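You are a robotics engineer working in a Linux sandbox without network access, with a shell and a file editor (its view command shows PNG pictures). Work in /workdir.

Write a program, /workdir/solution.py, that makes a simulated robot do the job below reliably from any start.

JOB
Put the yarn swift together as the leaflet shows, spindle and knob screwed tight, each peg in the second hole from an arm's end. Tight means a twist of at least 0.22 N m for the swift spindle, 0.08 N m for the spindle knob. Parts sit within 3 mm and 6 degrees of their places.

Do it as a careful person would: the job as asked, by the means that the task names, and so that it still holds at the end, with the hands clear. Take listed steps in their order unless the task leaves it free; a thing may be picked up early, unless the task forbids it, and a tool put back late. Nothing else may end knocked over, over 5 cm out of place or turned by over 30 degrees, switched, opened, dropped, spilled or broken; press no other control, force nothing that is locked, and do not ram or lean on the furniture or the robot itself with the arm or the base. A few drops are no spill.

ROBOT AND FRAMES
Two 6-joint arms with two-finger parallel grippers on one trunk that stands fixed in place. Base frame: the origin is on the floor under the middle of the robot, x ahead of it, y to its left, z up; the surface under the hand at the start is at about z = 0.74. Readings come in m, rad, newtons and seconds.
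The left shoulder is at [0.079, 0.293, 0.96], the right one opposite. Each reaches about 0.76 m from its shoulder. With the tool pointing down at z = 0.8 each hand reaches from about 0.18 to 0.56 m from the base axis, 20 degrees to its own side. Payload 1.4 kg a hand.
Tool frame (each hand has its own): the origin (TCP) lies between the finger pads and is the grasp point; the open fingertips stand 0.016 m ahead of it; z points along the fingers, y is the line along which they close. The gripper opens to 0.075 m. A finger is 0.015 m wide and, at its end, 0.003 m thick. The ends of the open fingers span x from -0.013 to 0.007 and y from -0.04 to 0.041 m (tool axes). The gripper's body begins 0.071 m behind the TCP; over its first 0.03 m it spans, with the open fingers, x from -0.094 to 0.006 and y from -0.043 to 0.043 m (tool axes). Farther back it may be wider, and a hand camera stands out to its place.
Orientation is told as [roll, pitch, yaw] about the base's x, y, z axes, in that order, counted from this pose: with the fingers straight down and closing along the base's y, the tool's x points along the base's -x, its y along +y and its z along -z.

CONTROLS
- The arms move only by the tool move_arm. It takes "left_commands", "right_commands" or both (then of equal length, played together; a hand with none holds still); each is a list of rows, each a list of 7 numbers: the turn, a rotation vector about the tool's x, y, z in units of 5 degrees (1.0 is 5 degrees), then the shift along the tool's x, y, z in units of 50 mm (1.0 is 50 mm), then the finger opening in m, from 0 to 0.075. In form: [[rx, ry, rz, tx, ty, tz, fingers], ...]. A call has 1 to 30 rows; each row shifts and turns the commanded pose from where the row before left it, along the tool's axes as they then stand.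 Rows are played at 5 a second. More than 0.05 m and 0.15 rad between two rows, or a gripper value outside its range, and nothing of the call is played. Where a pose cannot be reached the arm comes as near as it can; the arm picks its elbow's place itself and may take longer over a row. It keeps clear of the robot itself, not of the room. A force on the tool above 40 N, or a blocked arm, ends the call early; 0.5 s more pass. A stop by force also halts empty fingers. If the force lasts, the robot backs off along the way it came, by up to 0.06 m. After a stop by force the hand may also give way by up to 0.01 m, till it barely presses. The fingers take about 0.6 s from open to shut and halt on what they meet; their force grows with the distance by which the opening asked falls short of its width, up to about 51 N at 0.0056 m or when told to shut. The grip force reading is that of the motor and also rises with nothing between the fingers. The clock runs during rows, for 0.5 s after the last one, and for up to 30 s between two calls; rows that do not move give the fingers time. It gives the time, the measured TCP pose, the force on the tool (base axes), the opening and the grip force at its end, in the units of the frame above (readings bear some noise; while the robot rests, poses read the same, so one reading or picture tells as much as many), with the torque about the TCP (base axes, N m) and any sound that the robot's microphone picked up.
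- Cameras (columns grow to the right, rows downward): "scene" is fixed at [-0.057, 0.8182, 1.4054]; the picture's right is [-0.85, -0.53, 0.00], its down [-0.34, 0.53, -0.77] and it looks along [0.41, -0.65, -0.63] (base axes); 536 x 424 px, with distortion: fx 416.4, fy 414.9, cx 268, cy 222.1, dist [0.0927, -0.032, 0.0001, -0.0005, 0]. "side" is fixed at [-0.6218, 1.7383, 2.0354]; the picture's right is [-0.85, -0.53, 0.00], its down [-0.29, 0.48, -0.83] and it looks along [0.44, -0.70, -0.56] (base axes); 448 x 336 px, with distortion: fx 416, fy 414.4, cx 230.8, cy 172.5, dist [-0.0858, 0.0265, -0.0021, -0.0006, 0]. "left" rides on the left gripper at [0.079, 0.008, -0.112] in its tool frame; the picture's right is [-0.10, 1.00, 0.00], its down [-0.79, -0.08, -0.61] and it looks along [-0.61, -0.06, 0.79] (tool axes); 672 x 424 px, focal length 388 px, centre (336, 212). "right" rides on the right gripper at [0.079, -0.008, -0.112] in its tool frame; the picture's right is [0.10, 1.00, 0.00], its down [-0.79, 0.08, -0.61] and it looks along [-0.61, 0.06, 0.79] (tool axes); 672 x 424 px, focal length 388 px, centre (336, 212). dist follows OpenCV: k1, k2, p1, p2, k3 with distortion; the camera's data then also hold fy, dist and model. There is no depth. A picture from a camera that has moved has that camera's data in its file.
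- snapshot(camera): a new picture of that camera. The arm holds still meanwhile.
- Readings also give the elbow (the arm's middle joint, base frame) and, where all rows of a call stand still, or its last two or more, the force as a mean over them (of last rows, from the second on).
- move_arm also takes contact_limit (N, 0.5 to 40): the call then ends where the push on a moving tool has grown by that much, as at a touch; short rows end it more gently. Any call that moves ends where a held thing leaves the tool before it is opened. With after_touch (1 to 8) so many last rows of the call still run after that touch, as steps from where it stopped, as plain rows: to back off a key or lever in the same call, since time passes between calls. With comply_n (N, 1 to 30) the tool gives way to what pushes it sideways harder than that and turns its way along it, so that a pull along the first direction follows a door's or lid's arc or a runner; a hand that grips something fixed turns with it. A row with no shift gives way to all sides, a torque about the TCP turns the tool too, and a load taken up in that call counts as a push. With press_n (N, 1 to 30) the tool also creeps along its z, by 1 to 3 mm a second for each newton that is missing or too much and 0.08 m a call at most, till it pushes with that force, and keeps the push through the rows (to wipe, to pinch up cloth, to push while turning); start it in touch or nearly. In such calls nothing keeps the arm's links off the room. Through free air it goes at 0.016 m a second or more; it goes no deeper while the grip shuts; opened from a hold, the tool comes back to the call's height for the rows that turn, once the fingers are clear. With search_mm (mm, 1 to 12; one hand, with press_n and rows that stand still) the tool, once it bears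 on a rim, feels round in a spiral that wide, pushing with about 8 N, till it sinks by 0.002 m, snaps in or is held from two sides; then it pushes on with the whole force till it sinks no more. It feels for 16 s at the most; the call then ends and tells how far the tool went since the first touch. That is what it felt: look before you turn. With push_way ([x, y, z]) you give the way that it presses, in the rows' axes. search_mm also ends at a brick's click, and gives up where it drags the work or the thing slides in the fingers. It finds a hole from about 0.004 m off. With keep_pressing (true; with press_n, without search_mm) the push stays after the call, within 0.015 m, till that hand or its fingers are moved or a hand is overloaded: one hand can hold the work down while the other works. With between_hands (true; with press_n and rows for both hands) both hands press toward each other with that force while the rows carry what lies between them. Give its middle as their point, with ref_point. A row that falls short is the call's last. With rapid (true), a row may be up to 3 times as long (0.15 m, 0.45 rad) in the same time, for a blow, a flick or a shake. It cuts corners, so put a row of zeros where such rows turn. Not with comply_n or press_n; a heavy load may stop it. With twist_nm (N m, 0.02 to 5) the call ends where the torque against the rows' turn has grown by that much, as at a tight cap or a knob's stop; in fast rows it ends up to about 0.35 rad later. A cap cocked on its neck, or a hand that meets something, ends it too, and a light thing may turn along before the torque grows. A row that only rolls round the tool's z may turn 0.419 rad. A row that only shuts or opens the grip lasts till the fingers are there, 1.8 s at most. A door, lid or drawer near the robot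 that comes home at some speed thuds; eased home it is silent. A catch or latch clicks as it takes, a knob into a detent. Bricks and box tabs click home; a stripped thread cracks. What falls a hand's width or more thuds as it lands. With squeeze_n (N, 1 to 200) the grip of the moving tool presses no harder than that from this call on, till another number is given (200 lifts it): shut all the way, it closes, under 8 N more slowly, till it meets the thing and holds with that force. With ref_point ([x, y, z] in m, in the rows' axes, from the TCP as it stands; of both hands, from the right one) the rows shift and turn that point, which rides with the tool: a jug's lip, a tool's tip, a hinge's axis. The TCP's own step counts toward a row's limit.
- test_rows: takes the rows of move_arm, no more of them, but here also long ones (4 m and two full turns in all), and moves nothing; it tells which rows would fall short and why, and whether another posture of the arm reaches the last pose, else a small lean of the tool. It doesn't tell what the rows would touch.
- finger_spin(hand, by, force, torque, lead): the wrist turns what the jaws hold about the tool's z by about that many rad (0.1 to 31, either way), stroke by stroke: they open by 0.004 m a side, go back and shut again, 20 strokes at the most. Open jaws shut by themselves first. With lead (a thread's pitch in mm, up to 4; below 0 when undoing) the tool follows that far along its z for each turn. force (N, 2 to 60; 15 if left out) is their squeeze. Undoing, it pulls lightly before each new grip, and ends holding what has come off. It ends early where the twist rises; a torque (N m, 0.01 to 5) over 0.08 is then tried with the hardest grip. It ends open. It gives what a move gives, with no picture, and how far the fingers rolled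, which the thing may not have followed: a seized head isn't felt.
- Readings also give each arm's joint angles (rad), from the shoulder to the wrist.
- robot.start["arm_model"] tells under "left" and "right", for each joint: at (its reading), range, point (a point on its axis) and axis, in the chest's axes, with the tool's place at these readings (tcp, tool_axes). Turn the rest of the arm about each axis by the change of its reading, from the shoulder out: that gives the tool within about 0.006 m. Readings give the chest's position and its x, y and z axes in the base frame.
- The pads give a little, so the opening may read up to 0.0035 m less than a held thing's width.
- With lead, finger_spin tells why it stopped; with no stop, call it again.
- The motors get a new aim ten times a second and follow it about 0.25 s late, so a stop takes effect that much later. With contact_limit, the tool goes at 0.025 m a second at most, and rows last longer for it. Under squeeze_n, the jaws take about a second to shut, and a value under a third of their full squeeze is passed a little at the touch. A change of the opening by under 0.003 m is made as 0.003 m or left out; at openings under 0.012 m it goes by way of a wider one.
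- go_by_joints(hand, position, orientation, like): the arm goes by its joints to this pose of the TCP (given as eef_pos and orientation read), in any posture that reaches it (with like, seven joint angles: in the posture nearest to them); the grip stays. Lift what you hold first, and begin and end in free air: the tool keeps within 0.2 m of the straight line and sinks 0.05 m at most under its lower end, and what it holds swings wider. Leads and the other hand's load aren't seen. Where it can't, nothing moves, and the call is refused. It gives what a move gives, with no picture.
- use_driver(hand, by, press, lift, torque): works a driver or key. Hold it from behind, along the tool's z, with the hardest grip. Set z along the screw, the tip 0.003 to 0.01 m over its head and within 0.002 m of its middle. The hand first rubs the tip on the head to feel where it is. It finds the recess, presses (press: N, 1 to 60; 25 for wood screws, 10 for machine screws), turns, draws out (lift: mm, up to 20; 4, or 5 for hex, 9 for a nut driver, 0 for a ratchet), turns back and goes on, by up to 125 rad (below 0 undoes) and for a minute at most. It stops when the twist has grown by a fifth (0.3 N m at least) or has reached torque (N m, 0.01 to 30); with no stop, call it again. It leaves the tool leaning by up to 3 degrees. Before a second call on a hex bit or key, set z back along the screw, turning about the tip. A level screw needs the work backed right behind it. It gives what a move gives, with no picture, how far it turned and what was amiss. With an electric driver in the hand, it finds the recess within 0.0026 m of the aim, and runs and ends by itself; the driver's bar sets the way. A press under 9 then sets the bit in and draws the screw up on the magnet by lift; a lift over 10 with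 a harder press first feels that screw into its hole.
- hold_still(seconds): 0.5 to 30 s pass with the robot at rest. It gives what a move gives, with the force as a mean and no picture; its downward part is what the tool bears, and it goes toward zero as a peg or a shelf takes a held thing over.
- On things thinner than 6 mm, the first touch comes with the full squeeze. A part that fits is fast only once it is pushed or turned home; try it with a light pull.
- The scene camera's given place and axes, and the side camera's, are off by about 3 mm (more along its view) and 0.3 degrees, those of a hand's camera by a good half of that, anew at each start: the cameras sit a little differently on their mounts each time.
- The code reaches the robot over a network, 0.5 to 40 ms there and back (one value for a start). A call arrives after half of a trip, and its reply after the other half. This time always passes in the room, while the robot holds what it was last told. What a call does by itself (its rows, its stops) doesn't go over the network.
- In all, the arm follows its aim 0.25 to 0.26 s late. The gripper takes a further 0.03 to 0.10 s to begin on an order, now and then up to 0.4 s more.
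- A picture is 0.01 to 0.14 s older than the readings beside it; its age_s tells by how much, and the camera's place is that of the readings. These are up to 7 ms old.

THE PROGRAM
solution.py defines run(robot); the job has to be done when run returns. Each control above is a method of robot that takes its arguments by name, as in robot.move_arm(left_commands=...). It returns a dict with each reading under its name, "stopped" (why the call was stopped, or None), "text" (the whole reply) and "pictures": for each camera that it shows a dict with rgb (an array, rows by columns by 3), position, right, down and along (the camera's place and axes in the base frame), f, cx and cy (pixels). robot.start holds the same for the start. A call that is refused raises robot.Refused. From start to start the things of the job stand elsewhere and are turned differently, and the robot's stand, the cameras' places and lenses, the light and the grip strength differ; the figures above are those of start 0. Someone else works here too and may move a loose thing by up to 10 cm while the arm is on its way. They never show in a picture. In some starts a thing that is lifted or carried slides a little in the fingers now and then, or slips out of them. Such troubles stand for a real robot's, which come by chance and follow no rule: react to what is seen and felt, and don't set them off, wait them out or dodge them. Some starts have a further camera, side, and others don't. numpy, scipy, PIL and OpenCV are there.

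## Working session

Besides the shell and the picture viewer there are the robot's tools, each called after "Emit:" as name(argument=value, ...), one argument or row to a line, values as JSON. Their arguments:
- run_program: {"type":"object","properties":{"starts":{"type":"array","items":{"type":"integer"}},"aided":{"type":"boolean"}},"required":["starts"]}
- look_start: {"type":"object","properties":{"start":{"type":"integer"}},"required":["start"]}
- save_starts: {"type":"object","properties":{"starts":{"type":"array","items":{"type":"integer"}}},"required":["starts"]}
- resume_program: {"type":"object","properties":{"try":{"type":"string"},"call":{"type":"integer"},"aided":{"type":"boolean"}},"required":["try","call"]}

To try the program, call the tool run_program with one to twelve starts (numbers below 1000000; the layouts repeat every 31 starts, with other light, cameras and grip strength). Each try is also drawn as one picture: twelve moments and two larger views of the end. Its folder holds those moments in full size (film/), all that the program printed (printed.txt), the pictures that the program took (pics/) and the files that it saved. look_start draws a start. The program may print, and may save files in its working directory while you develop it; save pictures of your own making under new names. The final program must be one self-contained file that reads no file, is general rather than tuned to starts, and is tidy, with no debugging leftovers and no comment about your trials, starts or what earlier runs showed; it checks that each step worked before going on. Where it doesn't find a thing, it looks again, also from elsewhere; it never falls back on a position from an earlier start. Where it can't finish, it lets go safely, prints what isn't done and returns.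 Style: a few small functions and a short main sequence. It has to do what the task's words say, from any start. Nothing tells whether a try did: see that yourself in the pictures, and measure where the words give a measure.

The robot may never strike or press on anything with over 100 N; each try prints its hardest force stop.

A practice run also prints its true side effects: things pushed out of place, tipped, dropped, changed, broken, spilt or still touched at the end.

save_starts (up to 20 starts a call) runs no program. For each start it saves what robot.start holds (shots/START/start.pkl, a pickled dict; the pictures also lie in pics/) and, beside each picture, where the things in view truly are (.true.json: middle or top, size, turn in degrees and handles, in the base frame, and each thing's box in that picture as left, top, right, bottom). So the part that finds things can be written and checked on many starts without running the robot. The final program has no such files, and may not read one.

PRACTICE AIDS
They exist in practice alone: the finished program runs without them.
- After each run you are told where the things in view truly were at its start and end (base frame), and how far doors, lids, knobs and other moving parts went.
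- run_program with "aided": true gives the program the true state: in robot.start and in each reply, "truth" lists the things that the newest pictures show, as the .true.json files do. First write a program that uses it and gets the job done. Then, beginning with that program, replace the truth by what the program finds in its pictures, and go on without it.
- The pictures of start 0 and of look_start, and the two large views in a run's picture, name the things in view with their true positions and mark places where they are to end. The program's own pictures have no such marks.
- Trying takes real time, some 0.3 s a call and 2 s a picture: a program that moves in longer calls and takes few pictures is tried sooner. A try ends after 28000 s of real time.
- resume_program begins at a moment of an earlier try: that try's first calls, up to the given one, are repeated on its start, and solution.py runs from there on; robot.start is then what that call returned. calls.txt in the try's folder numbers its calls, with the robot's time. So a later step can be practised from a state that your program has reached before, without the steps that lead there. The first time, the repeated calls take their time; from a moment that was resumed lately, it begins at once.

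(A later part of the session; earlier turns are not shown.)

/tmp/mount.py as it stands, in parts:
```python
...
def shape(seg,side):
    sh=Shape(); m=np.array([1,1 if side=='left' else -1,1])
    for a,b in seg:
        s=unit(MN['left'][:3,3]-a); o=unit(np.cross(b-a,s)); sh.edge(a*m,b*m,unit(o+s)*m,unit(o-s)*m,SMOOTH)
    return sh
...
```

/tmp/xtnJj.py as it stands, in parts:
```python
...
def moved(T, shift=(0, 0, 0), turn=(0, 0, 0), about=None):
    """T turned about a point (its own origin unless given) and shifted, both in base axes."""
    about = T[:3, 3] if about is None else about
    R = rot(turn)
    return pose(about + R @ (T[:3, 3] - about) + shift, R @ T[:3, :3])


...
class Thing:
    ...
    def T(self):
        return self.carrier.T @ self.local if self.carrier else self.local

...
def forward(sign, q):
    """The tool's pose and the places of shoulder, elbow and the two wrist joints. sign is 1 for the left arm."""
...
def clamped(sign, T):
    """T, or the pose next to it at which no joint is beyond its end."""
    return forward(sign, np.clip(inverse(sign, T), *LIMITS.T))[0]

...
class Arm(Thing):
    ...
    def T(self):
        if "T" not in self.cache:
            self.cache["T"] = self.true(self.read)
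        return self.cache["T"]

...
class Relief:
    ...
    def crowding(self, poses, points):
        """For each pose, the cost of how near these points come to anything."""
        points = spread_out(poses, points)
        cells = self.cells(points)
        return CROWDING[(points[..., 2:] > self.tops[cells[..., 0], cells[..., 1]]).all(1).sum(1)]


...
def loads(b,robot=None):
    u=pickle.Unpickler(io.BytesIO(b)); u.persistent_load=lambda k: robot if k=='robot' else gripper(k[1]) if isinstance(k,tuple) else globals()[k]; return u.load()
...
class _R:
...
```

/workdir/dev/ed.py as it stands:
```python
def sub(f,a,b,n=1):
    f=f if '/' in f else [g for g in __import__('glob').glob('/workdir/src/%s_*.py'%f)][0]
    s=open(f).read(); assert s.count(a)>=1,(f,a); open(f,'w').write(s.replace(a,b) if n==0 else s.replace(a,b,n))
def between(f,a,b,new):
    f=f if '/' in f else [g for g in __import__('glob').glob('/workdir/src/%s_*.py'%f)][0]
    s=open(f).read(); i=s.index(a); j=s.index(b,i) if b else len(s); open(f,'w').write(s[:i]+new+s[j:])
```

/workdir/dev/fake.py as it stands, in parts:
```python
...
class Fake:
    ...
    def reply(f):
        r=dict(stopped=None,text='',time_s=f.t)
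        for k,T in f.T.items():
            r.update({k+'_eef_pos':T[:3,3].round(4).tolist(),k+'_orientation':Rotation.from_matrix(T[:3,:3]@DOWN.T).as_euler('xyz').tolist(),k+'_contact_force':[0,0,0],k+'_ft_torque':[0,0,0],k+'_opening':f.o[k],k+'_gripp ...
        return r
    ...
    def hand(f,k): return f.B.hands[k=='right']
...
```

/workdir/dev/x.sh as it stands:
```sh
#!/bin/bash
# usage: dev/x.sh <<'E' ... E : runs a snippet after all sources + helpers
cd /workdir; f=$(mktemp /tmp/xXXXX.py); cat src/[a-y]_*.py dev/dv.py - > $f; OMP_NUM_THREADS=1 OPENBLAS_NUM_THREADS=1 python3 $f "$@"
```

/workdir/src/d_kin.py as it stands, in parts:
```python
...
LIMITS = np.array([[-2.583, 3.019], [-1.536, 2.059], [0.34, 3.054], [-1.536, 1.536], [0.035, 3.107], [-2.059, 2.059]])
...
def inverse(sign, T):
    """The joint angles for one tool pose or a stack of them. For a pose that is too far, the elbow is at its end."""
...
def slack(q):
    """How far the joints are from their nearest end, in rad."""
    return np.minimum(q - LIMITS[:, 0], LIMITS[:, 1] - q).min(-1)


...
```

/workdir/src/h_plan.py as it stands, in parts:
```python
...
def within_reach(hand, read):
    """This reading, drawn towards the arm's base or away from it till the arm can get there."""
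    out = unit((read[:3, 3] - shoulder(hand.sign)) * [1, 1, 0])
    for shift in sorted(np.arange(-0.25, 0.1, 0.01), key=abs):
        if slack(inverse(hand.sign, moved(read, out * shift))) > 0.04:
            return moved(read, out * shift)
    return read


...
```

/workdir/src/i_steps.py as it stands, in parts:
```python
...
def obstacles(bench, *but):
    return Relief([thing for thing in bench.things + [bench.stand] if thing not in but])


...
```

Emit:
run_program(
  starts=[342,354,360,362,363,364,367,370,371,346,355,343],
  aided=true,
)

```text
start 342: the program ran to its end; ended at 739 s after 512 calls; force stops 0; side effects: none; picture: runs/035_start342/film.png
truly, at the start (base frame, m): lower swift foot middle [0.4, 0.068, 0.752], turned -93.0 degrees; upper swift foot middle [0.505, 0.306, 0.752], turned -74.0 degrees; bearing ring middle [0.403, -0.183, 0.745], turned 141.0 degrees; swift arm middle [0.291, 0.282, 0.748], turned 104.0 degrees; swift arm middle [0.282, -0.192, 0.748], turned -83.0 degrees; yarn peg middle [0.541, -0.192, 0.805], turned -114.0 degrees; yarn peg middle [0.592, -0.214, 0.805], turned -114.0 degrees; yarn peg middle [0.519, -0.242, 0.805], turned -114.0 degrees; yarn peg middle [0.57, -0.265, 0.805], turned -114.0 degrees; swift spindle middle [0.556, 0.043, 0.757], turned 18.0 degrees; spindle knob middle [0.587, -0.043, 0.751], turned -170.0 degrees; peg block middle [0.573, -0.189, 0.755], turned -114.0 degrees
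truly, at the end (base frame, m): lower swift foot middle [0.392, 0.113, 0.752], turned -76.0 degrees; upper swift foot middle [0.392, 0.113, 0.752], turned 14.0 degrees; bearing ring middle [0.392, 0.112, 0.801], turned -175.0 degrees; swift arm middle [0.392, 0.113, 0.814], turned -167.0 degrees; swift arm middle [0.392, 0.112, 0.814], turned -77.0 degrees; yarn peg middle [0.422, -0.024, 0.857], turned -109.0 degrees; yarn peg middle [0.528, 0.143, 0.857], turned -124.0 degrees; yarn peg middle [0.255, 0.082, 0.857], turned 0.0 degrees; yarn peg middle [0.361, 0.249, 0.857], turned -61.0 degrees; swift spindle middle [0.392, 0.113, 0.789], turned 57.0 degrees; spindle knob middle [0.392, 0.113, 0.835], turned -79.0 degrees; red t-shirt middle [0.445, -0.77, 0.742], its own corners (two of the hem, then the upper outer ends) [[0.227, -0.637, 0.742], [0.254, -0.937, 0.743], [0.566, -0.99, 0.743], [0.525, -0.531, 0.743]], the middle of its top edge [0.624, -0.754, 0.742], 100% lying open
the lower arm is not where it was; trying again
The yarn swift is together.

start 354: the program ran to its end; ended at 644 s after 454 calls; force stops 0; side effects: none; picture: runs/035_start354/film.png
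truly, at the start (base frame, m): lower swift foot middle [0.429, 0.232, 0.752], turned -4.0 degrees; upper swift foot middle [0.429, 0.414, 0.752], turned 57.0 degrees; bearing ring middle [0.269, -0.146, 0.745], turned 158.0 degrees; swift arm middle [0.229, 0.467, 0.748], turned -97.0 degrees; swift arm middle [0.354, -0.017, 0.748], turned -96.0 degrees; yarn peg middle [0.491, -0.099, 0.805], turned -86.0 degrees; yarn peg middle [0.547, -0.095, 0.805], turned -86.0 degrees; yarn peg middle [0.495, -0.154, 0.805], turned -86.0 degrees; yarn peg middle [0.551, -0.15, 0.805], turned -86.0 degrees; swift spindle middle [0.556, 0.116, 0.757], turned -120.0 degrees; spindle knob middle [0.44, 0.094, 0.751], turned 44.0 degrees; red t-shirt middle [0.395, -0.619, 0.742], its own corners (two of the hem, then the upper outer ends) [[0.178, -0.487, 0.742], [0.204, -0.787, 0.743], [0.516, -0.84, 0.743], [0.476, -0.381, 0.743]], the middle of its top edge [0.574, -0.604, 0.742], 100% lying open; peg block middle [0.518, -0.082, 0.755], turned -86.0 degrees; leaflet middle [0.712, 0.203, 0.873], turned -89.0 degrees
truly, at the end (base frame, m): lower swift foot middle [0.413, 0.238, 0.752], turned 44.0 degrees; upper swift foot middle [0.413, 0.238, 0.752], turned -46.0 degrees; swift arm middle [0.413, 0.238, 0.814], turned 136.0 degrees; swift arm middle [0.413, 0.238, 0.814], turned 46.0 degrees; yarn peg middle [0.51, 0.339, 0.857], turned -72.0 degrees; yarn peg middle [0.514, 0.141, 0.857], turned -103.0 degrees; yarn peg middle [0.316, 0.137, 0.857], turned -105.0 degrees; yarn peg middle [0.312, 0.335, 0.857], turned 33.0 degrees; swift spindle middle [0.413, 0.238, 0.789], turned 52.0 degrees; spindle knob middle [0.413, 0.238, 0.835], turned -166.0 degrees;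 red t-shirt middle [0.395, -0.619, 0.742], its own corners (two of the hem, then the upper outer ends) [[0.178, -0.487, 0.742], [0.204, -0.787, 0.743], [0.516, -0.84, 0.743], [0.476, -0.381, 0.743]], the middle of its top edge [0.574, -0.604, 0.742], 100% lying open
The yarn swift is together.

start 360: the program ran to its end; ended at 829 s after 556 calls; force stops 0; side effects: none; picture: runs/035_start360/film.png
truly, at the start (base frame, m): lower swift foot middle [0.498, 0.132, 0.752], turned -4.0 degrees; upper swift foot middle [0.503, 0.338, 0.752], turned -101.0 degrees; bearing ring middle [0.294, 0.14, 0.745], turned -146.0 degrees; swift arm middle [0.292, 0.377, 0.748], turned -82.0 degrees; swift arm middle [0.289, -0.118, 0.748], turned -78.0 degrees; yarn peg middle [0.558, -0.138, 0.805], turned -79.0 degrees; yarn peg middle [0.613, -0.128, 0.805], turned -79.0 degrees; yarn peg middle [0.568, -0.192, 0.805], turned -79.0 degrees; yarn peg middle [0.623, -0.181, 0.805], turned -79.0 degrees; swift spindle middle [0.612, 0.019, 0.757], turned 34.0 degrees; spindle knob middle [0.507, 0.041, 0.751], turned -15.0 degrees; peg block middle [0.582, -0.118, 0.755], turned -79.0 degrees; red t-shirt middle [0.445, -0.719, 0.742], its own corners (two of the hem, then the upper outer ends) [[0.228, -0.587, 0.742], [0.254, -0.887, 0.743], [0.566, -0.94, 0.743], [0.526, -0.481, 0.743]], the middle of its top edge [0.625, -0.704, 0.742], 100% lying open
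truly, at the end (base frame, m): lower swift foot middle [0.386, 0.217, 0.752], turned -107.0 degrees; upper swift foot middle [0.386, 0.217, 0.752], turned 164.0 degrees; bearing ring middle [0.386, 0.217, 0.801], turned -179.0 degrees; swift arm middle [0.386, 0.217, 0.814], turned -17.0 degrees; swift arm middle [0.386, 0.217, 0.814], turned 74.0 degrees; yarn peg middle [0.521, 0.177, 0.857], turned 149.0 degrees; yarn peg middle [0.252, 0.258, 0.857], turned 146.0 degrees; yarn peg middle [0.426, 0.352, 0.857], turned 149.0 degrees; yarn peg middle [0.347, 0.083, 0.857], turned -94.0 degrees; swift spindle middle [0.386, 0.217, 0.789], turned 79.0 degrees; spindle knob middle [0.386, 0.217, 0.835], turned 119.0 degrees; red t-shirt middle [0.445, -0.719, 0.742], its own corners (two of the hem, then the upper outer ends) [[0.228, -0.587, 0.742], [0.254, -0.887, 0.743], [0.566, -0.94, 0.743], [0.526, -0.481, 0.743]], the middle of its top edge [0.625, -0.704, 0.742], 100% lying open
The yarn swift is together.

start 362: the program ran to its end; ended at 727 s after 529 calls; force stops 0; side effects: none; picture: runs/035_start362/film.png
truly, at the start (base frame, m): lower swift foot middle [0.372, 0.103, 0.752], turned 2.0 degrees; upper swift foot middle [0.361, 0.341, 0.752], turned -96.0 degrees; bearing ring middle [0.497, 0.265, 0.745], turned -18.0 degrees; swift arm middle [0.258, 0.368, 0.748], turned 90.0 degrees; swift arm middle [0.292, -0.158, 0.748], turned -73.0 degrees; yarn peg middle [0.426, -0.231, 0.805], turned -93.0 degrees; yarn peg middle [0.482, -0.233, 0.805], turned -93.0 degrees; yarn peg middle [0.424, -0.286, 0.805], turned -93.0 degrees; yarn peg middle [0.48, -0.288, 0.805], turned -93.0 degrees; swift spindle middle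 [0.541, -0.116, 0.757], turned 103.0 degrees; spindle knob middle [0.474, -0.012, 0.751], turned -146.0 degrees; peg block middle [0.455, -0.217, 0.755], turned -93.0 degrees; red t-shirt middle [0.395, -0.77, 0.742], its own corners (two of the hem, then the upper outer ends) [[0.177, -0.637, 0.742], [0.204, -0.937, 0.743], [0.516, -0.99, 0.743], [0.475, -0.531, 0.743]], the middle of its top edge [0.574, -0.754, 0.742], 100% lying open
truly, at the end (base frame, m): lower swift foot middle [0.391, 0.131, 0.752], turned -1.0 degrees; upper swift foot middle [0.392, 0.131, 0.752], turned 89.0 degrees; bearing ring middle [0.391, 0.131, 0.801], turned -111.0 degrees; swift arm middle [0.391, 0.13, 0.814], turned -94.0 degrees; swift arm middle [0.391, 0.131, 0.814], turned -4.0 degrees; yarn peg middle [0.252, 0.14, 0.857], turned -47.0 degrees; yarn peg middle [0.531, 0.121, 0.857], turned 8.0 degrees; yarn peg middle [0.382, -0.009, 0.857], turned 27.0 degrees; yarn peg middle [0.401, 0.27, 0.857], turned -91.0 degrees; swift spindle middle [0.391, 0.131, 0.789], turned 68.0 degrees; spindle knob middle [0.391, 0.131, 0.835], turned -75.0 degrees; red t-shirt middle [0.395, -0.77, 0.742], its own corners (two of the hem, then the upper outer ends) [[0.177, -0.637, 0.742], [0.204, -0.937, 0.743], [0.516, -0.99, 0.743], [0.475, -0.531, 0.743]], the middle of its top edge [0.574, -0.754, 0.742], 100% lying open
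The yarn swift is together.

start 363: the program ran to its end; ended at 999 s after 654 calls; force stops 1, the hardest at 46 N; side effects: none; picture: runs/035_start363/film.png
truly, at the start (base frame, m): lower swift foot middle [0.489, 0.273, 0.752], turned -1.0 degrees; upper swift foot middle [0.508, 0.505, 0.752], turned 144.0 degrees; bearing ring middle [0.235, 0.166, 0.745], turned -32.0 degrees; swift arm middle [0.297, 0.531, 0.748], turned -94.0 degrees; swift arm middle [0.329, 0.031, 0.748], turned -81.0 degrees; yarn peg middle [0.456, -0.015, 0.805], turned -76.0 degrees; yarn peg middle [0.51, -0.002, 0.805], turned -76.0 degrees; yarn peg middle [0.469, -0.068, 0.805], turned -76.0 degrees; yarn peg middle [0.523, -0.055, 0.805], turned -76.0 degrees; swift spindle middle [0.543, 0.159, 0.757], turned 152.0 degrees; spindle knob middle [0.477, 0.186, 0.751], turned -76.0 degrees; red t-shirt middle [0.445, -0.57, 0.742], its own corners (two of the hem, then the upper outer ends) [[0.227, -0.437, 0.742], [0.254, -0.737, 0.743], [0.566, -0.79, 0.743], [0.525, -0.331, 0.743]], the middle of its top edge [0.624, -0.554, 0.742], 100% lying open; peg block middle [0.48, 0.006, 0.755], turned -76.0 degrees
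truly, at the end (base frame, m): 
the feet do not go into each other; trying again
the feet do not go into each other; trying again
the feet do not go into each other; trying again
the feet do not go into each other; trying again
the lower foot is not where it was; trying again
the feet do not go into each other; trying again
the left arm was stopped: stopped in row 7 (left hand): the force on the tool passed its limit at 46 N (the readings are from after the stop); the commanded pose is now the measured one; trying again
the left arm was stopped: it fell short; trying again
the left arm was stopped: it fell short; trying again
the left arm was stopped: it fell short; trying again
the left arm was stopped: it fell short; trying again
the left arm was stopped: stopped in row 11 (left hand): the held thing left the tool; the commanded pose is now the measured one; trying again
the lower arm is nowhere to be seen; trying again
the lower arm can't be brought to its place; trying again
the lower arm can't be brought to its place; trying again
Not done: putting the lower arm on, putting the upper arm on, putting the knob on, tightening the knob, setting peg 1, setting peg 2, setting peg 3, setting peg 4, squaring the arms up

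start 364: the program ran to its end; ended at 47 s after 19 calls; force stops 0; side effects: none; picture: runs/035_start364/film.png
truly, at the start (base frame, m): lower swift foot middle [0.41, 0.291, 0.752], turned 0.0 degrees; upper swift foot middle [0.449, 0.519, 0.752], turned 115.0 degrees; bearing ring middle [0.546, 0.127, 0.745], turned 121.0 degrees; swift arm middle [0.266, 0.539, 0.748], turned 106.0 degrees; swift arm middle [0.297, 0.023, 0.748], turned -85.0 degrees; yarn peg middle [0.45, -0.064, 0.805], turned -56.0 degrees; yarn peg middle [0.496, -0.033, 0.805], turned -56.0 degrees; yarn peg middle [0.48, -0.11, 0.805], turned -56.0 degrees; yarn peg middle [0.527, -0.079, 0.805], turned -56.0 degrees; swift spindle middle [0.459, 0.135, 0.757], turned 142.0 degrees; spindle knob middle [0.395, 0.136, 0.751], turned -122.0 degrees; red t-shirt middle [0.395, -0.569, 0.742], its own corners (two of the hem, then the upper outer ends) [[0.178, -0.437, 0.742], [0.204, -0.737, 0.743], [0.516, -0.79, 0.743], [0.476, -0.331, 0.743]], the middle of its top edge [0.574, -0.554, 0.742], 100% lying open; peg block middle [0.465, -0.036, 0.755], turned -56.0 degrees
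truly, at the end (base frame, m): lower swift foot middle [0.41, 0.291, 0.752], turned 0.0 degrees; upper swift foot middle [0.449, 0.519, 0.752], turned 115.0 degrees; bearing ring middle [0.546, 0.127, 0.745], turned 121.0 degrees; swift arm middle [0.266, 0.539, 0.748], turned 106.0 degrees; swift arm middle [0.297, 0.023, 0.748], turned -85.0 degrees; yarn peg middle [0.45, -0.064, 0.805], turned -56.0 degrees; yarn peg middle [0.496, -0.033, 0.805], turned -56.0 degrees; yarn peg middle [0.48, -0.11, 0.805], turned -56.0 degrees; yarn peg middle [0.527, -0.079, 0.805], turned -56.0 degrees; swift spindle middle [0.459, 0.135, 0.757], turned 142.0 degrees; spindle knob middle [0.395, 0.136, 0.751], turned -122.0 degrees; red t-shirt middle [0.395, -0.569, 0.742], its own corners (two of the hem, then the upper outer ends) [[0.178, -0.437, 0.742], [0.204, -0.737, 0.743], [0.516, -0.79, 0.743], [0.476, -0.331, 0.743]], the middle of its top edge [0.574, -0.554, 0.742], 100% lying open; peg block middle [0.465, -0.036, 0.755], turned -56.0 degrees
the left hand finds no clear way; trying again
the left hand finds no clear way; trying again
the left hand finds no clear way; trying again
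the left hand finds no clear way; trying again
the left hand finds no clear way; trying again
the left hand finds no clear way; trying again
the left hand finds no clear way; trying again
the left hand finds no clear way; trying again
the left hand finds no clear way; trying again
Not done: finding the parts
the left hand finds no clear way; trying again
the left hand finds no clear way; trying again
the left hand finds no clear way; trying again
the left hand finds no clear way; trying again
the left hand finds no clear way; trying again
the left hand finds no clear way; trying again
the left hand finds no clear way; trying again
the left hand finds no clear way; trying again
the left hand finds no clear way; trying again
The hands could not be put away.

start 367: the program ran to its end; ended at 863 s after 454 calls; force stops 0; side effects: none; picture: runs/035_start367/film.png
truly, at the start (base frame, m): lower swift foot middle [0.456, 0.285, 0.752], turned 24.0 degrees; upper swift foot middle [0.413, 0.61, 0.752], turned -120.0 degrees; bearing ring middle [0.416, 0.433, 0.745], turned 80.0 degrees; swift arm middle [0.237, 0.549, 0.748], turned -79.0 degrees; swift arm middle [0.253, 0.017, 0.748], turned -87.0 degrees; yarn peg middle [0.378, 0.016, 0.805], turned -75.0 degrees; yarn peg middle [0.432, 0.03, 0.805], turned -75.0 degrees; yarn peg middle [0.392, -0.037, 0.805], turned -75.0 degrees; yarn peg middle [0.446, -0.023, 0.805], turned -75.0 degrees; swift spindle middle [0.443, 0.148, 0.757], turned 164.0 degrees; spindle knob middle [0.528, 0.114, 0.751], turned 81.0 degrees; red t-shirt middle [0.395, -0.569, 0.742], its own corners (two of the hem, then the upper outer ends) [[0.178, -0.437, 0.742], [0.204, -0.737, 0.743], [0.516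, -0.79, 0.743], [0.476, -0.331, 0.743]], the middle of its top edge [0.574, -0.554, 0.742], 100% lying open; peg block middle [0.401, 0.038, 0.755], turned -75.0 degrees; leaflet middle [0.717, 0.263, 0.873], turned -92.0 degrees
truly, at the end (base frame, m): lower swift foot middle [0.396, 0.327, 0.752], turned 15.0 degrees; upper swift foot middle [0.412, 0.483, 0.757], turned -174.0 degrees; bearing ring middle [0.448, 0.462, 0.745], turned 89.0 degrees; swift arm middle [0.236, 0.548, 0.748], turned -79.0 degrees; swift arm middle [0.253, 0.017, 0.748], turned -87.0 degrees; yarn peg middle [0.378, 0.016, 0.805], turned -75.0 degrees; yarn peg middle [0.432, 0.03, 0.805], turned -75.0 degrees; yarn peg middle [0.392, -0.037, 0.805], turned -75.0 degrees; yarn peg middle [0.446, -0.023, 0.805], turned -75.0 degrees; swift spindle middle [0.443, 0.148, 0.757], turned 164.0 degrees; spindle knob middle [0.528, 0.114, 0.751], turned 81.0 degrees; red t-shirt middle [0.395, -0.569, 0.742], its own corners (two of the hem, then the upper outer ends) [[0.178, -0.437, 0.742], [0.204, -0.737, 0.743], [0.516, -0.79, 0.743], [0.476, -0.331, 0.743]], the middle of its top edge [0.574, -0.554, 0.742], 100% lying open
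the left arm was stopped: stopped in row 14 (left hand): the held thing left the tool; the commanded pose is now the measured one; trying again
the upper foot is nowhere to be seen; trying again
the upper foot is not where it was; trying again
the upper foot is nowhere to be seen; trying again
the upper foot is nowhere to be seen; trying again
the upper foot is not where it was; trying again
the upper foot is not where it was; trying again
the upper foot is nowhere to be seen; trying again
the upper foot is nowhere to be seen; trying again
Not done: crossing the feet, setting the spindle in, tightening the spindle, putting the ring on, putting the lower arm on, putting the upper arm on, putting the knob on, tightening the knob, setting peg 1, setting peg 2, setting peg 3, setting peg 4, squaring the arms up

start 370: the program ran to its end; ended at 810 s after 565 calls; force stops 0; side effects: none; picture: runs/035_start370/film.png
truly, at the start (base frame, m): lower swift foot middle [0.407, 0.189, 0.752], turned 92.0 degrees; upper swift foot middle [0.6, 0.355, 0.752], turned -96.0 degrees; bearing ring middle [0.486, 0.014, 0.745], turned -28.0 degrees; swift arm middle [0.315, 0.379, 0.748], turned -97.0 degrees; swift arm middle [0.315, -0.115, 0.748], turned -94.0 degrees; yarn peg middle [0.488, -0.209, 0.805], turned -76.0 degrees; yarn peg middle [0.543, -0.195, 0.805], turned -76.0 degrees; yarn peg middle [0.501, -0.262, 0.805], turned -76.0 degrees; yarn peg middle [0.556, -0.249, 0.805], turned -76.0 degrees; swift spindle middle [0.591, -0.002, 0.757], turned -18.0 degrees; spindle knob middle [0.555, 0.155, 0.751], turned 57.0 degrees; red t-shirt middle [0.445, -0.719, 0.742], its own corners (two of the hem, then the upper outer ends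) [[0.228, -0.587, 0.742], [0.254, -0.887, 0.743], [0.566, -0.94, 0.743], [0.526, -0.481, 0.743]], the middle of its top edge [0.625, -0.704, 0.742], 100% lying open; peg block middle [0.512, -0.188, 0.755], turned -76.0 degrees
truly, at the end (base frame, m): lower swift foot middle [0.388, 0.188, 0.752], turned -149.0 degrees; upper swift foot middle [0.388, 0.188, 0.752], turned 121.0 degrees; bearing ring middle [0.388, 0.188, 0.801], turned -119.0 degrees; swift arm middle [0.388, 0.188, 0.814], turned -61.0 degrees; swift arm middle [0.388, 0.188, 0.814], turned -152.0 degrees; yarn peg middle [0.32, 0.311, 0.857], turned 148.0 degrees; yarn peg middle [0.456, 0.066, 0.857], turned -161.0 degrees; yarn peg middle [0.511, 0.255, 0.857], turned -93.0 degrees; yarn peg middle [0.265, 0.122, 0.857], turned 14.0 degrees; swift spindle middle [0.388, 0.188, 0.789], turned 85.0 degrees; spindle knob middle [0.388, 0.188, 0.835], turned 137.0 degrees; red t-shirt middle [0.445, -0.719, 0.742], its own corners (two of the hem, then the upper outer ends) [[0.228, -0.587, 0.742], [0.254, -0.887, 0.743], [0.566, -0.94, 0.743], [0.526, -0.481, 0.743]], the middle of its top edge [0.625, -0.704, 0.742], 100% lying open
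The yarn swift is together.

start 371: the program crashed; ended at 1301 s after 897 calls; force stops 0; side effects: swift peg2 is still touched; picture: runs/035_start371/film.png
truly, at the start (base frame, m): lower swift foot middle [0.47, 0.232, 0.752], turned 4.0 degrees; upper swift foot middle [0.481, 0.44, 0.752], turned -85.0 degrees; bearing ring middle [0.56, 0.485, 0.745], turned 19.0 degrees; swift arm middle [0.365, 0.494, 0.748], turned -84.0 degrees; swift arm middle [0.299, -0.021, 0.748], turned -95.0 degrees; yarn peg middle [0.497, -0.1, 0.805], turned -115.0 degrees; yarn peg middle [0.548, -0.124, 0.805], turned -115.0 degrees; yarn peg middle [0.474, -0.15, 0.805], turned -115.0 degrees; yarn peg middle [0.524, -0.174, 0.805], turned -115.0 degrees; swift spindle middle [0.642, 0.108, 0.757], turned -16.0 degrees; spindle knob middle [0.505, 0.093, 0.751], turned 174.0 degrees; red t-shirt middle [0.495, -0.619, 0.742], its own corners (two of the hem, then the upper outer ends) [[0.278, -0.487, 0.742], [0.304, -0.787, 0.743], [0.616, -0.84, 0.743], [0.576, -0.381, 0.743]], the middle of its top edge [0.674, -0.604, 0.742], 100% lying open; peg block middle [0.529, -0.099, 0.755], turned -115.0 degrees
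truly, at the end (base frame, m): lower swift foot middle [0.401, 0.044, 0.752], turned -10.0 degrees; upper swift foot middle [0.401, 0.044, 0.752], turned -100.0 degrees; swift arm middle [0.402, 0.044, 0.814], turned -2.0 degrees; swift arm middle [0.402, 0.044, 0.814], turned 89.0 degrees; yarn peg middle [0.262, 0.049, 0.857], turned 97.0 degrees; yarn peg middle [0.544, 0.163, 0.932], turned 150.0 degrees; yarn peg middle [0.541, 0.039, 0.857], turned 32.0 degrees; yarn peg middle [0.361, -0.266, 0.748], turned 179.0 degrees; swift spindle middle [0.401, 0.044, 0.789], turned -77.0 degrees; spindle knob middle [0.401, 0.044, 0.835], turned 147.0 degrees; leaflet middle [0.826, 0.162, 0.873], turned -90.0 degrees; peg block middle [0.523, -0.107, 0.755], turned -112.0 degrees; red t-shirt middle [0.495, -0.619, 0.742], its own corners (two of the hem, then the upper outer ends) [[0.278, -0.487, 0.742], [0.304, -0.787, 0.743], [0.616, -0.84, 0.743], [0.576, -0.381, 0.743]], the middle of its top edge [0.674, -0.604, 0.742], 100% lying open
the lower foot is not where it was; trying again
the peg does not go in; trying again
the right arm does not reach that far; trying again
the right arm does not reach that far; trying again
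the peg does not go in; trying again
the right arm does not reach that far; trying again
the right arm was stopped: it fell short; trying again
the upper arm is not where it was; trying again
Traceback (most recent call last):
  File "solution.py", line 2204, in run
    persist(bench, *to_do[0][1:])
    ~~~~~~~^^^^^^^^^^^^^^^^^^^^^^
  File "solution.py", line 2159, in persist
    recover(bench)
    ~~~~~~~^^^^^^^
  File "solution.py", line 2148, in recover
    lift(hand, 0.04)
    ~~~~^^^^^^^^^^^^
  File "solution.py", line 1467, in lift
    hand.play(line(hand.arm.read, start, 0.012) + line(start, top, 0.015))
    ~~~~~~~~~^^^^^^^^^^^^^^^^^^^^^^^^^^^^^^^^^^^^^^^^^^^^^^^^^^^^^^^^^^^^^
  File "solution.py", line 757, in play
    self.note(self.robot.move_arm(**{self.name + "_commands": rows}, **options))
              ~~~~~~~~~~~~~~~~~~~^^^^^^^^^^^^^^^^^^^^^^^^^^^^^^^^^^^^^^^^^^^^^^
  File "solution.py", line 2302, in g
    if s.t>TMAX: raise RuntimeError('dev abort')
                 ^^^^^^^^^^^^^^^^^^^^^^^^^^^^^^^
RuntimeError: dev abort

start 346: the program ran to its end; ended at 380 s after 253 calls; force stops 0; side effects: none; picture: runs/035_start346/film.png
truly, at the start (base frame, m): lower swift foot middle [0.519, 0.373, 0.752], turned -69.0 degrees; upper swift foot middle [0.396, 0.479, 0.752], turned -94.0 degrees; bearing ring middle [0.313, 0.179, 0.745], turned -167.0 degrees; swift arm middle [0.242, 0.496, 0.748], turned 71.0 degrees; swift arm middle [0.244, 0.031, 0.748], turned -94.0 degrees; yarn peg middle [0.392, -0.071, 0.805], turned -72.0 degrees; yarn peg middle [0.445, -0.054, 0.805], turned -72.0 degrees; yarn peg middle [0.409, -0.124, 0.805], turned -72.0 degrees; yarn peg middle [0.462, -0.107, 0.805], turned -72.0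 degrees; swift spindle middle [0.45, 0.035, 0.795], turned -176.0 degrees; spindle knob middle [0.432, 0.096, 0.751], turned 49.0 degrees; red t-shirt middle [0.395, -0.569, 0.742], its own corners (two of the hem, then the upper outer ends) [[0.178, -0.437, 0.742], [0.204, -0.737, 0.743], [0.516, -0.79, 0.743], [0.476, -0.331, 0.743]], the middle of its top edge [0.574, -0.554, 0.742], 100% lying open; peg block middle [0.414, -0.049, 0.755], turned -72.0 degrees; leaflet middle [0.709, 0.284, 0.873], turned -90.0 degrees
truly, at the end (base frame, m): lower swift foot middle [0.442, 0.204, 0.752], turned 46.0 degrees; upper swift foot middle [0.442, 0.204, 0.752], turned 137.0 degrees; bearing ring middle [0.313, 0.179, 0.745], turned -167.0 degrees; swift arm middle [0.242, 0.496, 0.748], turned 71.0 degrees; swift arm middle [0.244, 0.031, 0.748], turned -94.0 degrees; yarn peg middle [0.392, -0.072, 0.805], turned -72.0 degrees; yarn peg middle [0.445, -0.054, 0.805], turned -72.0 degrees; yarn peg middle [0.409, -0.124, 0.805], turned -72.0 degrees; yarn peg middle [0.462, -0.107, 0.805], turned -72.0 degrees; swift spindle middle [0.412, 0.47, 0.785], turned -95.0 degrees; spindle knob middle [0.32, 0.532, 0.752], turned -17.0 degrees; red t-shirt middle [0.395, -0.569, 0.742], its own corners (two of the hem, then the upper outer ends) [[0.178, -0.437, 0.742], [0.204, -0.737, 0.743], [0.516, -0.79, 0.743], [0.476, -0.331, 0.743]], the middle of its top edge [0.574, -0.554, 0.742], 100% lying open
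the left arm was stopped: stopped in row 4 (left hand): the held thing left the tool; the commanded pose is now the measured one; trying again
the upper foot is not where it was; trying again
the spindle does not go in; trying again
the spindle is not where it was; trying again
the spindle is not where it was; trying again
the spindle is not where it was; trying again
the spindle is not where it was; trying again
the spindle is not where it was; trying again
the spindle is not where it was; trying again
Not done: setting the spindle in, tightening the spindle, putting the ring on, putting the lower arm on, putting the upper arm on, putting the knob on, tightening the knob, setting peg 1, setting peg 2, setting peg 3, setting peg 4, squaring the arms up

start 355: the program ran to its end; ended at 991 s after 658 calls; force stops 0; side effects: none; picture: runs/035_start355/film.png
truly, at the start (base frame, m): lower swift foot middle [0.489, 0.229, 0.752], turned 96.0 degrees; upper swift foot middle [0.369, 0.253, 0.752], turned -90.0 degrees; bearing ring middle [0.573, -0.101, 0.745], turned -175.0 degrees; swift arm middle [0.305, 0.247, 0.748], turned -92.0 degrees; swift arm middle [0.216, -0.074, 0.748], turned -90.0 degrees; yarn peg middle [0.382, -0.19, 0.805], turned -114.0 degrees; yarn peg middle [0.434, -0.213, 0.805], turned -114.0 degrees; yarn peg middle [0.36, -0.241, 0.805], turned -114.0 degrees; yarn peg middle [0.411, -0.263, 0.805], turned -114.0 degrees; swift spindle middle [0.525, -0.122, 0.757], turned -62.0 degrees; spindle knob middle [0.449, -0.012, 0.751], turned 46.0 degrees; peg block middle [0.414, -0.188, 0.755], turned -114.0 degrees; leaflet middle [0.724, 0.066, 0.873], turned -88.0 degrees
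truly, at the end (base frame, m): lower swift foot middle [0.405, 0.06, 0.752], turned -139.0 degrees; upper swift foot middle [0.405, 0.06, 0.752], turned 131.0 degrees; swift arm middle [0.405, 0.06, 0.814], turned -52.0 degrees; swift arm middle [0.405, 0.06, 0.814], turned -141.0 degrees; yarn peg middle [0.514, 0.148, 0.857], turned -77.0 degrees; yarn peg middle [0.492, -0.05, 0.857], turned -129.0 degrees; yarn peg middle [0.319, 0.17, 0.857], turned -128.0 degrees; yarn peg middle [0.296, -0.028, 0.857], turned -54.0 degrees; swift spindle middle [0.405, 0.06, 0.789], turned -54.0 degrees; spindle knob middle [0.405, 0.06, 0.835], turned 148.0 degrees; red t-shirt middle [0.395, -0.77, 0.742], its own corners (two of the hem, then the upper outer ends) [[0.177, -0.637, 0.742], [0.204, -0.937, 0.743], [0.516, -0.99, 0.743], [0.475, -0.531, 0.743]], the middle of its top edge [0.574, -0.754, 0.742], 100% lying open
the knob is not where it was; trying again
the peg does not go in; trying again
The yarn swift is together.

start 343: the program ran to its end; ended at 899 s after 572 calls; force stops 0; side effects: none; picture: runs/035_start343/film.png
truly, at the start (base frame, m): lower swift foot middle [0.402, 0.175, 0.752], turned 2.0 degrees; upper swift foot middle [0.457, 0.398, 0.752], turned 44.0 degrees; bearing ring middle [0.65, -0.178, 0.745], turned -158.0 degrees; swift arm middle [0.217, 0.422, 0.748], turned -97.0 degrees; swift arm middle [0.219, -0.081, 0.748], turned -94.0 degrees; yarn peg middle [0.393, -0.133, 0.805], turned -120.0 degrees; yarn peg middle [0.441, -0.161, 0.805], turned -120.0 degrees; yarn peg middle [0.365, -0.18, 0.805], turned -120.0 degrees; yarn peg middle [0.413, -0.208, 0.805], turned -120.0 degrees;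 swift spindle middle [0.551, 0.083, 0.757], turned 163.0 degrees; spindle knob middle [0.442, 0.089, 0.751], turned -119.0 degrees; red t-shirt middle [0.395, -0.67, 0.742], its own corners (two of the hem, then the upper outer ends) [[0.177, -0.537, 0.742], [0.204, -0.837, 0.743], [0.516, -0.89, 0.743], [0.475, -0.431, 0.743]], the middle of its top edge [0.574, -0.654, 0.742], 100% lying open
truly, at the end (base frame, m): lower swift foot middle [0.403, 0.174, 0.752], turned 0.0 degrees; upper swift foot middle [0.403, 0.174, 0.752], turned -89.0 degrees; bearing ring middle [0.403, 0.174, 0.801], turned -127.0 degrees; swift arm middle [0.403, 0.174, 0.814], turned -87.0 degrees; swift arm middle [0.403, 0.174, 0.814], turned -177.0 degrees; yarn peg middle [0.263, 0.167, 0.857], turned -73.0 degrees; yarn peg middle [0.396, 0.314, 0.857], turned 34.0 degrees; yarn peg middle [0.543, 0.18, 0.857], turned -115.0 degrees; yarn peg middle [0.409, 0.034, 0.857], turned -30.0 degrees; swift spindle middle [0.403, 0.174, 0.789], turned -140.0 degrees; spindle knob middle [0.403, 0.174, 0.835], turned 45.0 degrees; red t-shirt middle [0.395, -0.67, 0.742], its own corners (two of the hem, then the upper outer ends) [[0.177, -0.537, 0.742], [0.204, -0.837, 0.743], [0.516, -0.89, 0.743], [0.475, -0.431, 0.743]], the middle of its top edge [0.574, -0.654, 0.742], 100% lying open
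the upper arm is not where it was; trying again
The yarn swift is together.
```

```bash
cd /workdir; cut -c1-230 runs/035_start364/log.txt | head -60
```

```text
   found leaflet [0.629, 0.225, 0.74] 
   found block [0.466, -0.037, 0.755] 
   found lower arm [0.299, 0.024, 0.748] 
   found lower foot [0.414, 0.291, 0.752] 
 look 0 left block(-1,-3,-2|0.5) Larm(-1,-0,2|0.3) Lfoot(0,3,2|0.3) peg peg peg peg
   found knob [0.401, 0.137, 0.751] 
   found ring [0.551, 0.127, 0.745] 
   found spindle [0.465, 0.135, 0.757] lying
 look 1 right block(-2,-2,1|0.8) Larm peg(-0,1,0|0.7) peg peg peg.
   #3 12.9s r 11r  [0.1682, -0.572, 0.9546] F [0.9, -0.4, 1.4] M [0.02, 0.0, 0.03] g 0.0751 0 
TROUBLE survey the left hand finds no clear way
== checkpoint trouble_3 call 3 t 13
   found upper foot [0.455, 0.521, 0.752] 
   found block [0.466, -0.037, 0.755] 
 look 2 left block Ufoot(2,1,1|0.6) Lfoot Larm peg peg peg peg spindle knob ring
 look 3 right 
TROUBLE survey the left hand finds no clear way
== checkpoint trouble_5 call 5 t 13
   found block [0.467, -0.038, 0.755] 
 look 4 left block Ufoot Lfoot Larm peg peg peg peg spindle knob ring
 look 5 right 
TROUBLE survey the left hand finds no clear way
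== checkpoint trouble_7 call 7 t 13
   found block [0.468, -0.038, 0.755] 
 look 6 left block Ufoot Lfoot Larm peg peg peg peg spindle knob ring
 look 7 right 
TROUBLE survey the left hand finds no clear way
== checkpoint trouble_9 call 9 t 13
   found block [0.468, -0.038, 0.755] 
 look 8 left block Ufoot Lfoot Larm peg peg peg peg spindle knob ring
 look 9 right 
TROUBLE survey the left hand finds no clear way
== checkpoint trouble_11 call 11 t 13
   found block [0.469, -0.039, 0.755] 
 look 10 left block Ufoot Lfoot Larm peg peg peg peg spindle knob ring
 look 11 right 
TROUBLE survey the left hand finds no clear way
== checkpoint trouble_13 call 13 t 13
   found block [0.469, -0.039, 0.755] 
 look 12 left block Ufoot Lfoot Larm peg peg peg peg spindle knob ring
 look 13 right 
TROUBLE survey the left hand finds no clear way
== checkpoint trouble_15 call 15 t 13
   found block [0.469, -0.039, 0.755] 
 look 14 left block Ufoot Lfoot Larm peg peg peg peg spindle knob ring
 look 15 right 
TROUBLE survey the left hand finds no clear way
== checkpoint trouble_17 call 17 t 13
   found block [0.469, -0.039, 0.755] 
 look 16 left block Ufoot Lfoot Larm peg peg peg peg spindle knob ring
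 look 17 right 
TROUBLE survey the left hand finds no clear way
== checkpoint trouble_19 call 19 t 13
TROUBLE stow the left hand finds no clear way
== checkpoint trouble_19 call 19 t 13
TROUBLE stow the left hand finds no clear way
== checkpoint trouble_19 call 19 t 13
TROUBLE stow the left hand finds no clear way
== checkpoint trouble_19 call 19 t 13
TROUBLE stow the left hand finds no clear way
```

```bash
cd /workdir && cat src/d_kin.py; head -12 runs/035_start364/calls.txt | cut -c1-200; dev/x.sh <<'E'
B,n,_=loads(open('/workdir/runs/035_start364/cp_trouble_3.pkl','rb').read(),_R())
h=B.hands[0]; print(h.reply['left_joint angles'],h.reply['left_eef_pos'],h.reply['left_orientation'])
q=inverse(1,h.arm.read); print(q,slack(q),LIMITS)
print(h.T.round(3), h.arm.local.round(3))
rel=obstacles(B); print(rel.crowding(h.T[None],h.shape.skin))
E
```

```text
# ---------------------------------------------------------------- kinematics

LIMITS = np.array([[-2.583, 3.019], [-1.536, 2.059], [0.34, 3.054], [-1.536, 1.536], [0.035, 3.107], [-2.059, 2.059]])
UPPER, FORE, BEND, WRIST = 0.264, 0.2523, 0.2403, 0.0739
WRIST_TO_TCP = np.array([0.044, 0, 0.1664])
STIFFNESS = np.array([80, 80, 80, 10, 10, 10])


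def shoulder(sign):
    return np.array([0.06, 0.3 * sign, 0.96])


def forward(sign, q):
    """The tool's pose and the places of shoulder, elbow and the two wrist joints. sign is 1 for the left arm."""
    out = np.array([np.cos(q[0]), -sign * np.sin(q[0]), 0])

    def leaning(angle):
        return out * np.sin(angle) + Z * np.cos(angle)

    pitch = q[1] + q[2] + q[3]
    joints = shoulder(sign) + np.cumsum([0.02 * out, UPPER * leaning(q[1]), FORE * leaning(q[1] + q[2] - BEND),
                                         WRIST * leaning(pitch)], axis=0)
    ahead = leaning(pitch - np.pi / 2)
    R = np.column_stack([-ahead, np.cross(Z, out), leaning(pitch)])
    R = rot(ahead * sign * (q[4] - np.pi / 2)) @ R @ rot(-Z * sign * q[5])
    return pose(joints[3] + R @ WRIST_TO_TCP, R), joints


def inverse(sign, T):
    """The joint angles for one tool pose or a stack of them. For a pose that is too far, the elbow is at its end."""
    R = T[..., :3, :3]
    x, y, z = np.moveaxis(T[..., :3, 3] - R @ WRIST_TO_TCP - shoulder(sign), -1, 0)
    turn = np.arctan2(y, x)
    c, s = np.cos(turn), np.sin(turn)
    pitch = np.arctan2(R[..., 0, 2] * c + R[..., 1, 2] * s, R[..., 2, 2]) % (2 * np.pi)
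    lean = np.arcsin(np.clip(R[..., 1, 2] * c - R[..., 0, 2] * s, -1, 1))
    ahead = np.stack([-c * np.cos(pitch), -s * np.cos(pitch), np.sin(pitch)], -1)
    roll = np.arctan2((ahead * R[..., 1]).sum(-1), -(ahead * R[..., 0]).sum(-1))
    r, h = np.hypot(x, y) - 0.02 - WRIST * np.sin(pitch), z - WRIST * np.cos(pitch)
    fold = np.clip((r * r + h * h - UPPER ** 2 - FORE ** 2) / (2 * UPPER * FORE), -1, np.cos(LIMITS[2, 0] - BEND))
    elbow = np.arccos(fold)
    lift = np.arctan2(r, h) - np.arctan2(FORE * np.sin(elbow), UPPER + FORE * fold)
    return np.stack([-sign * turn, lift, elbow + BEND, pitch - lift - elbow - BEND, np.pi / 2 + sign * lean, -sign * roll], -1)


def sprung(sign, T, wrench):
    """The joints are springs: this is the command under which the tool, held at T, exerts that force and torque."""
    q = inverse(sign, T)
    held = forward(sign, q)[0]
    slopes = np.array([gap(held, forward(sign, q + step)[0]) / 1e-5 for step in 1e-5 * np.eye(6)])
    return forward(sign, q + slopes @ wrench / STIFFNESS)[0] @ inv(held) @ T


def slack(q):
    """How far the joints are from their nearest end, in rad."""
    return np.minimum(q - LIMITS[:, 0], LIMITS[:, 1] - q).min(-1)


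def clamped(sign, T):
    """T, or the pose next to it at which no joint is beyond its end."""
    return forward(sign, np.clip(inverse(sign, T), *LIMITS.T))[0]
1 3.5 s snapshot
2 8.5 s snapshot
3 12.9 s move_arm
4 16.0 s snapshot
5 17.1 s snapshot
6 20.1 s snapshot
7 21.1 s snapshot
8 24.0 s snapshot
9 25.4 s snapshot
10 28.9 s snapshot
11 30.2 s snapshot
12 33.3 s snapshot
[0.178, 0.11, 0.0, 1.527, 1.524, 1.564, 0.178] [0.3041, 0.2473, 1.0268] [-0.004, 0.019, 0.002]
[0.18 0.11 1.53 1.52 1.56 0.18] 0.013085215836380781 [[-2.58  3.02]
 [-1.54  2.06]
 [ 0.34  3.05]
 [-1.54  1.54]
 [ 0.04  3.11]
 [-2.06  2.06]]
[[-1.   -0.02  0.03  0.31]
 [-0.02  1.   -0.02  0.24]
 [-0.03 -0.02 -1.    1.03]
 [ 0.    0.    0.    1.  ]] [ 0.   -0.01 -0.01 -0.02 -0.01  0.02  0.    0.   -0.   -0.    0.   -0.   -0.   -0.   -0.   -0.   -0.    0.  ]
[0.]
```

```bash
cd /workdir && PYTHONPATH=dev python3 - <<'E'
from ed import *
sub('d','''def clamped(sign, T):
    """T, or the pose next to it at which no joint is beyond its end."""
    return forward(sign, np.clip(inverse(sign, T), *LIMITS.T))[0]''','''def clamped(sign, T, margin=0.0):
    """T, or the pose next to it at which every joint keeps that margin from its ends."""
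    return forward(sign, np.clip(inverse(sign, T), *(LIMITS + [margin, -margin]).T))[0]''')
sub('h','''            return moved(read, out * shift)
    return read
''','''            return moved(read, out * shift)
    return clamped(hand.sign, read, 0.05)
''')
E
grep -v '^   #' runs/035_start363/log.txt | awk '/checkpoint survey/{p=1} p' | grep -v 'twist' | cut -c1-150 | head -75
```

```text
== checkpoint survey call 15 t 39
>> site 3.8 907 [0.38 0.26] 90
PLAN relay knob 1.2 ('left', array([6.02, 0.  , 0.  , 0.03, 0.  ]), array([0.49, 0.41]))
 look 8 left Lfoot(1,-0,0|0.1) block spindle knob(-0,0,-0|1.3) peg peg.
 look 9 left Lfoot(0,-1,-0|0.1) spindle knob block peg.
 look 10 left Lfoot block spindle knob peg
 look 11 left Ufoot(1,-1,-0|0.2) Lfoot knob
 look 12 left Ufoot Lfoot knob(1,-1,0|0.0) Uarm
PLAN lower foot 0.7 left [0.   0.3  0.   0.04 0.  ]
 look 13 left Lfoot(-2,-1,-0|0.1) Ufoot(-1,0,1|0.2) spindle(-1,-0,1|0.3) knob block
 look 14 left Lfoot spindle Ufoot knob
 look 15 left Lfoot spindle(1,1,0|0.3) Ufoot(-1,0,1|0.2) knob block.
 look 16 left Lfoot spindle(-1,-2,1|0.2) ring Uarm! block. Uarm!
 look 17 left Lfoot(-0,1,-0|0.2) spindle Uarm! ring block peg. Uarm!
== checkpoint step1 call 46 t 83
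PLAN upper foot 1.9 left [0.   0.3  0.04 0.04 0.  ]
 look 18 left Ufoot knob spindle block
 look 19 left Ufoot knob spindle
 look 20 left Ufoot spindle(0,-0,1|0.1) knob
>> fit upper foot left 0.3 [0.12 0.55 2.07 0.19 1.61 0.12]
 look 21 left Lfoot Ufoot block knob
 look 22 left Lfoot(0,1,0|0.1) Ufoot block knob
>> lap1 [ -2.1  -8.1 -11.7]
 look 23 left Lfoot(-3,0,-1|0.5) Ufoot block(-1,-0,-0|0.1) knob
>> lap2 [  1.    0.5 -10.7]
 look 24 left Lfoot(-2,1,0|0.1) Ufoot block knob
 look 25 left Lfoot Ufoot block knob
>> lap1 [ -0.3  -9.7 -12.6]
 look 26 left Lfoot(-1,0,-1|0.5) Ufoot block(-1,-0,-1|0.1) knob
>> lap2 [  1.    0.1 -11.1]
 look 27 left Lfoot Ufoot block(1,-0,1|0.1) knob
 look 28 left Lfoot Ufoot block knob
>> lap1 [ -1.5  -7.6 -12.8]
 look 29 left Lfoot(-2,0,-1|0.7) Ufoot block(-2,-0,-1|0.2) knob
>> lap2 [  1.1   0.8 -11.3]
 look 30 left Lfoot(-2,1,0|0.4) Ufoot block(1,-0,1|0.2) knob
 look 31 left Lfoot Ufoot block knob
>> lap1 [-1.7 -7.8 -7.7]
 look 32 left Lfoot(-3,0,-0|0.5) Ufoot block knob
>> lap2 [  0.9   2.8 -10.6]
TROUBLE mount the feet do not go into each other
== checkpoint trouble_84 call 84 t 131
>> fit upper foot left 0.3 [0.11 0.51 2.13 0.15 1.6  0.07]
 look 33 left Lfoot(-2,3,-0|0.3) block(1,-0,2|0.3) Ufoot knob
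 look 34 left Lfoot Ufoot block knob
>> lap1 [ -1.2  -7.3 -12.9]
 look 35 left Lfoot(-2,0,-1|0.7) Ufoot block knob
>> lap2 [  1.   -0.3 -10.9]
 look 36 left Lfoot(-2,0,0|0.4) Ufoot block knob
 look 37 left Lfoot Ufoot block knob
>> lap1 [  0.3  -9.8 -11.4]
 look 38 left Lfoot Ufoot block(-1,-0,-1|0.2) knob
>> lap2 [  1.1   0.2 -10.9]
 look 39 left Lfoot(-1,1,0|0.2) Ufoot block knob
 look 40 left Lfoot Ufoot block knob
>> lap1 [  0.   -6.8 -11.7]
 look 41 left Lfoot Ufoot block(-1,-0,-1|0.2) knob
>> lap2 [  1.    1.1 -10.7]
 look 42 left Lfoot(-3,2,0|0.3) Ufoot block knob
 look 43 left Lfoot Ufoot block(1,0,0|0.1) knob
>> lap1 [ -0.4  -8.2 -11.8]
 look 44 left Lfoot(-1,0,-0|0.4) Ufoot block(-1,-0,-1|0.1) knob
>> lap2 [  1.3  -0.  -11. ]
TROUBLE mount the feet do not go into each other
== checkpoint trouble_114 call 114 t 167
>> fit upper foot left 0.31 [0.09 0.47 2.19 0.12 1.58 0.02]
 look 45 left Lfoot(-1,1,0|0.3) Ufoot block(1,-0,1|0.2) knob peg.
 look 46 left Lfoot Ufoot block knob
>> lap1 [ -2.3  -7.2 -11.9]
 look 47 left Lfoot(-3,0,-0|0.6) Ufoot block(-1,-0,-1|0.1) knob
>> lap2 [  1.2   1.2 -11.1]
 look 48 left Lfoot(-3,2,0|0.1) Ufoot block(1,0,1|0.2) knob peg.
 look 49 left Lfoot Ufoot block knob
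>> lap1 [ -0.5  -9.3 -12. ]
 look 50 left Lfoot(-1,0,-0|0.4) Ufoot block(-1,-0,-1|0.1) knob
```

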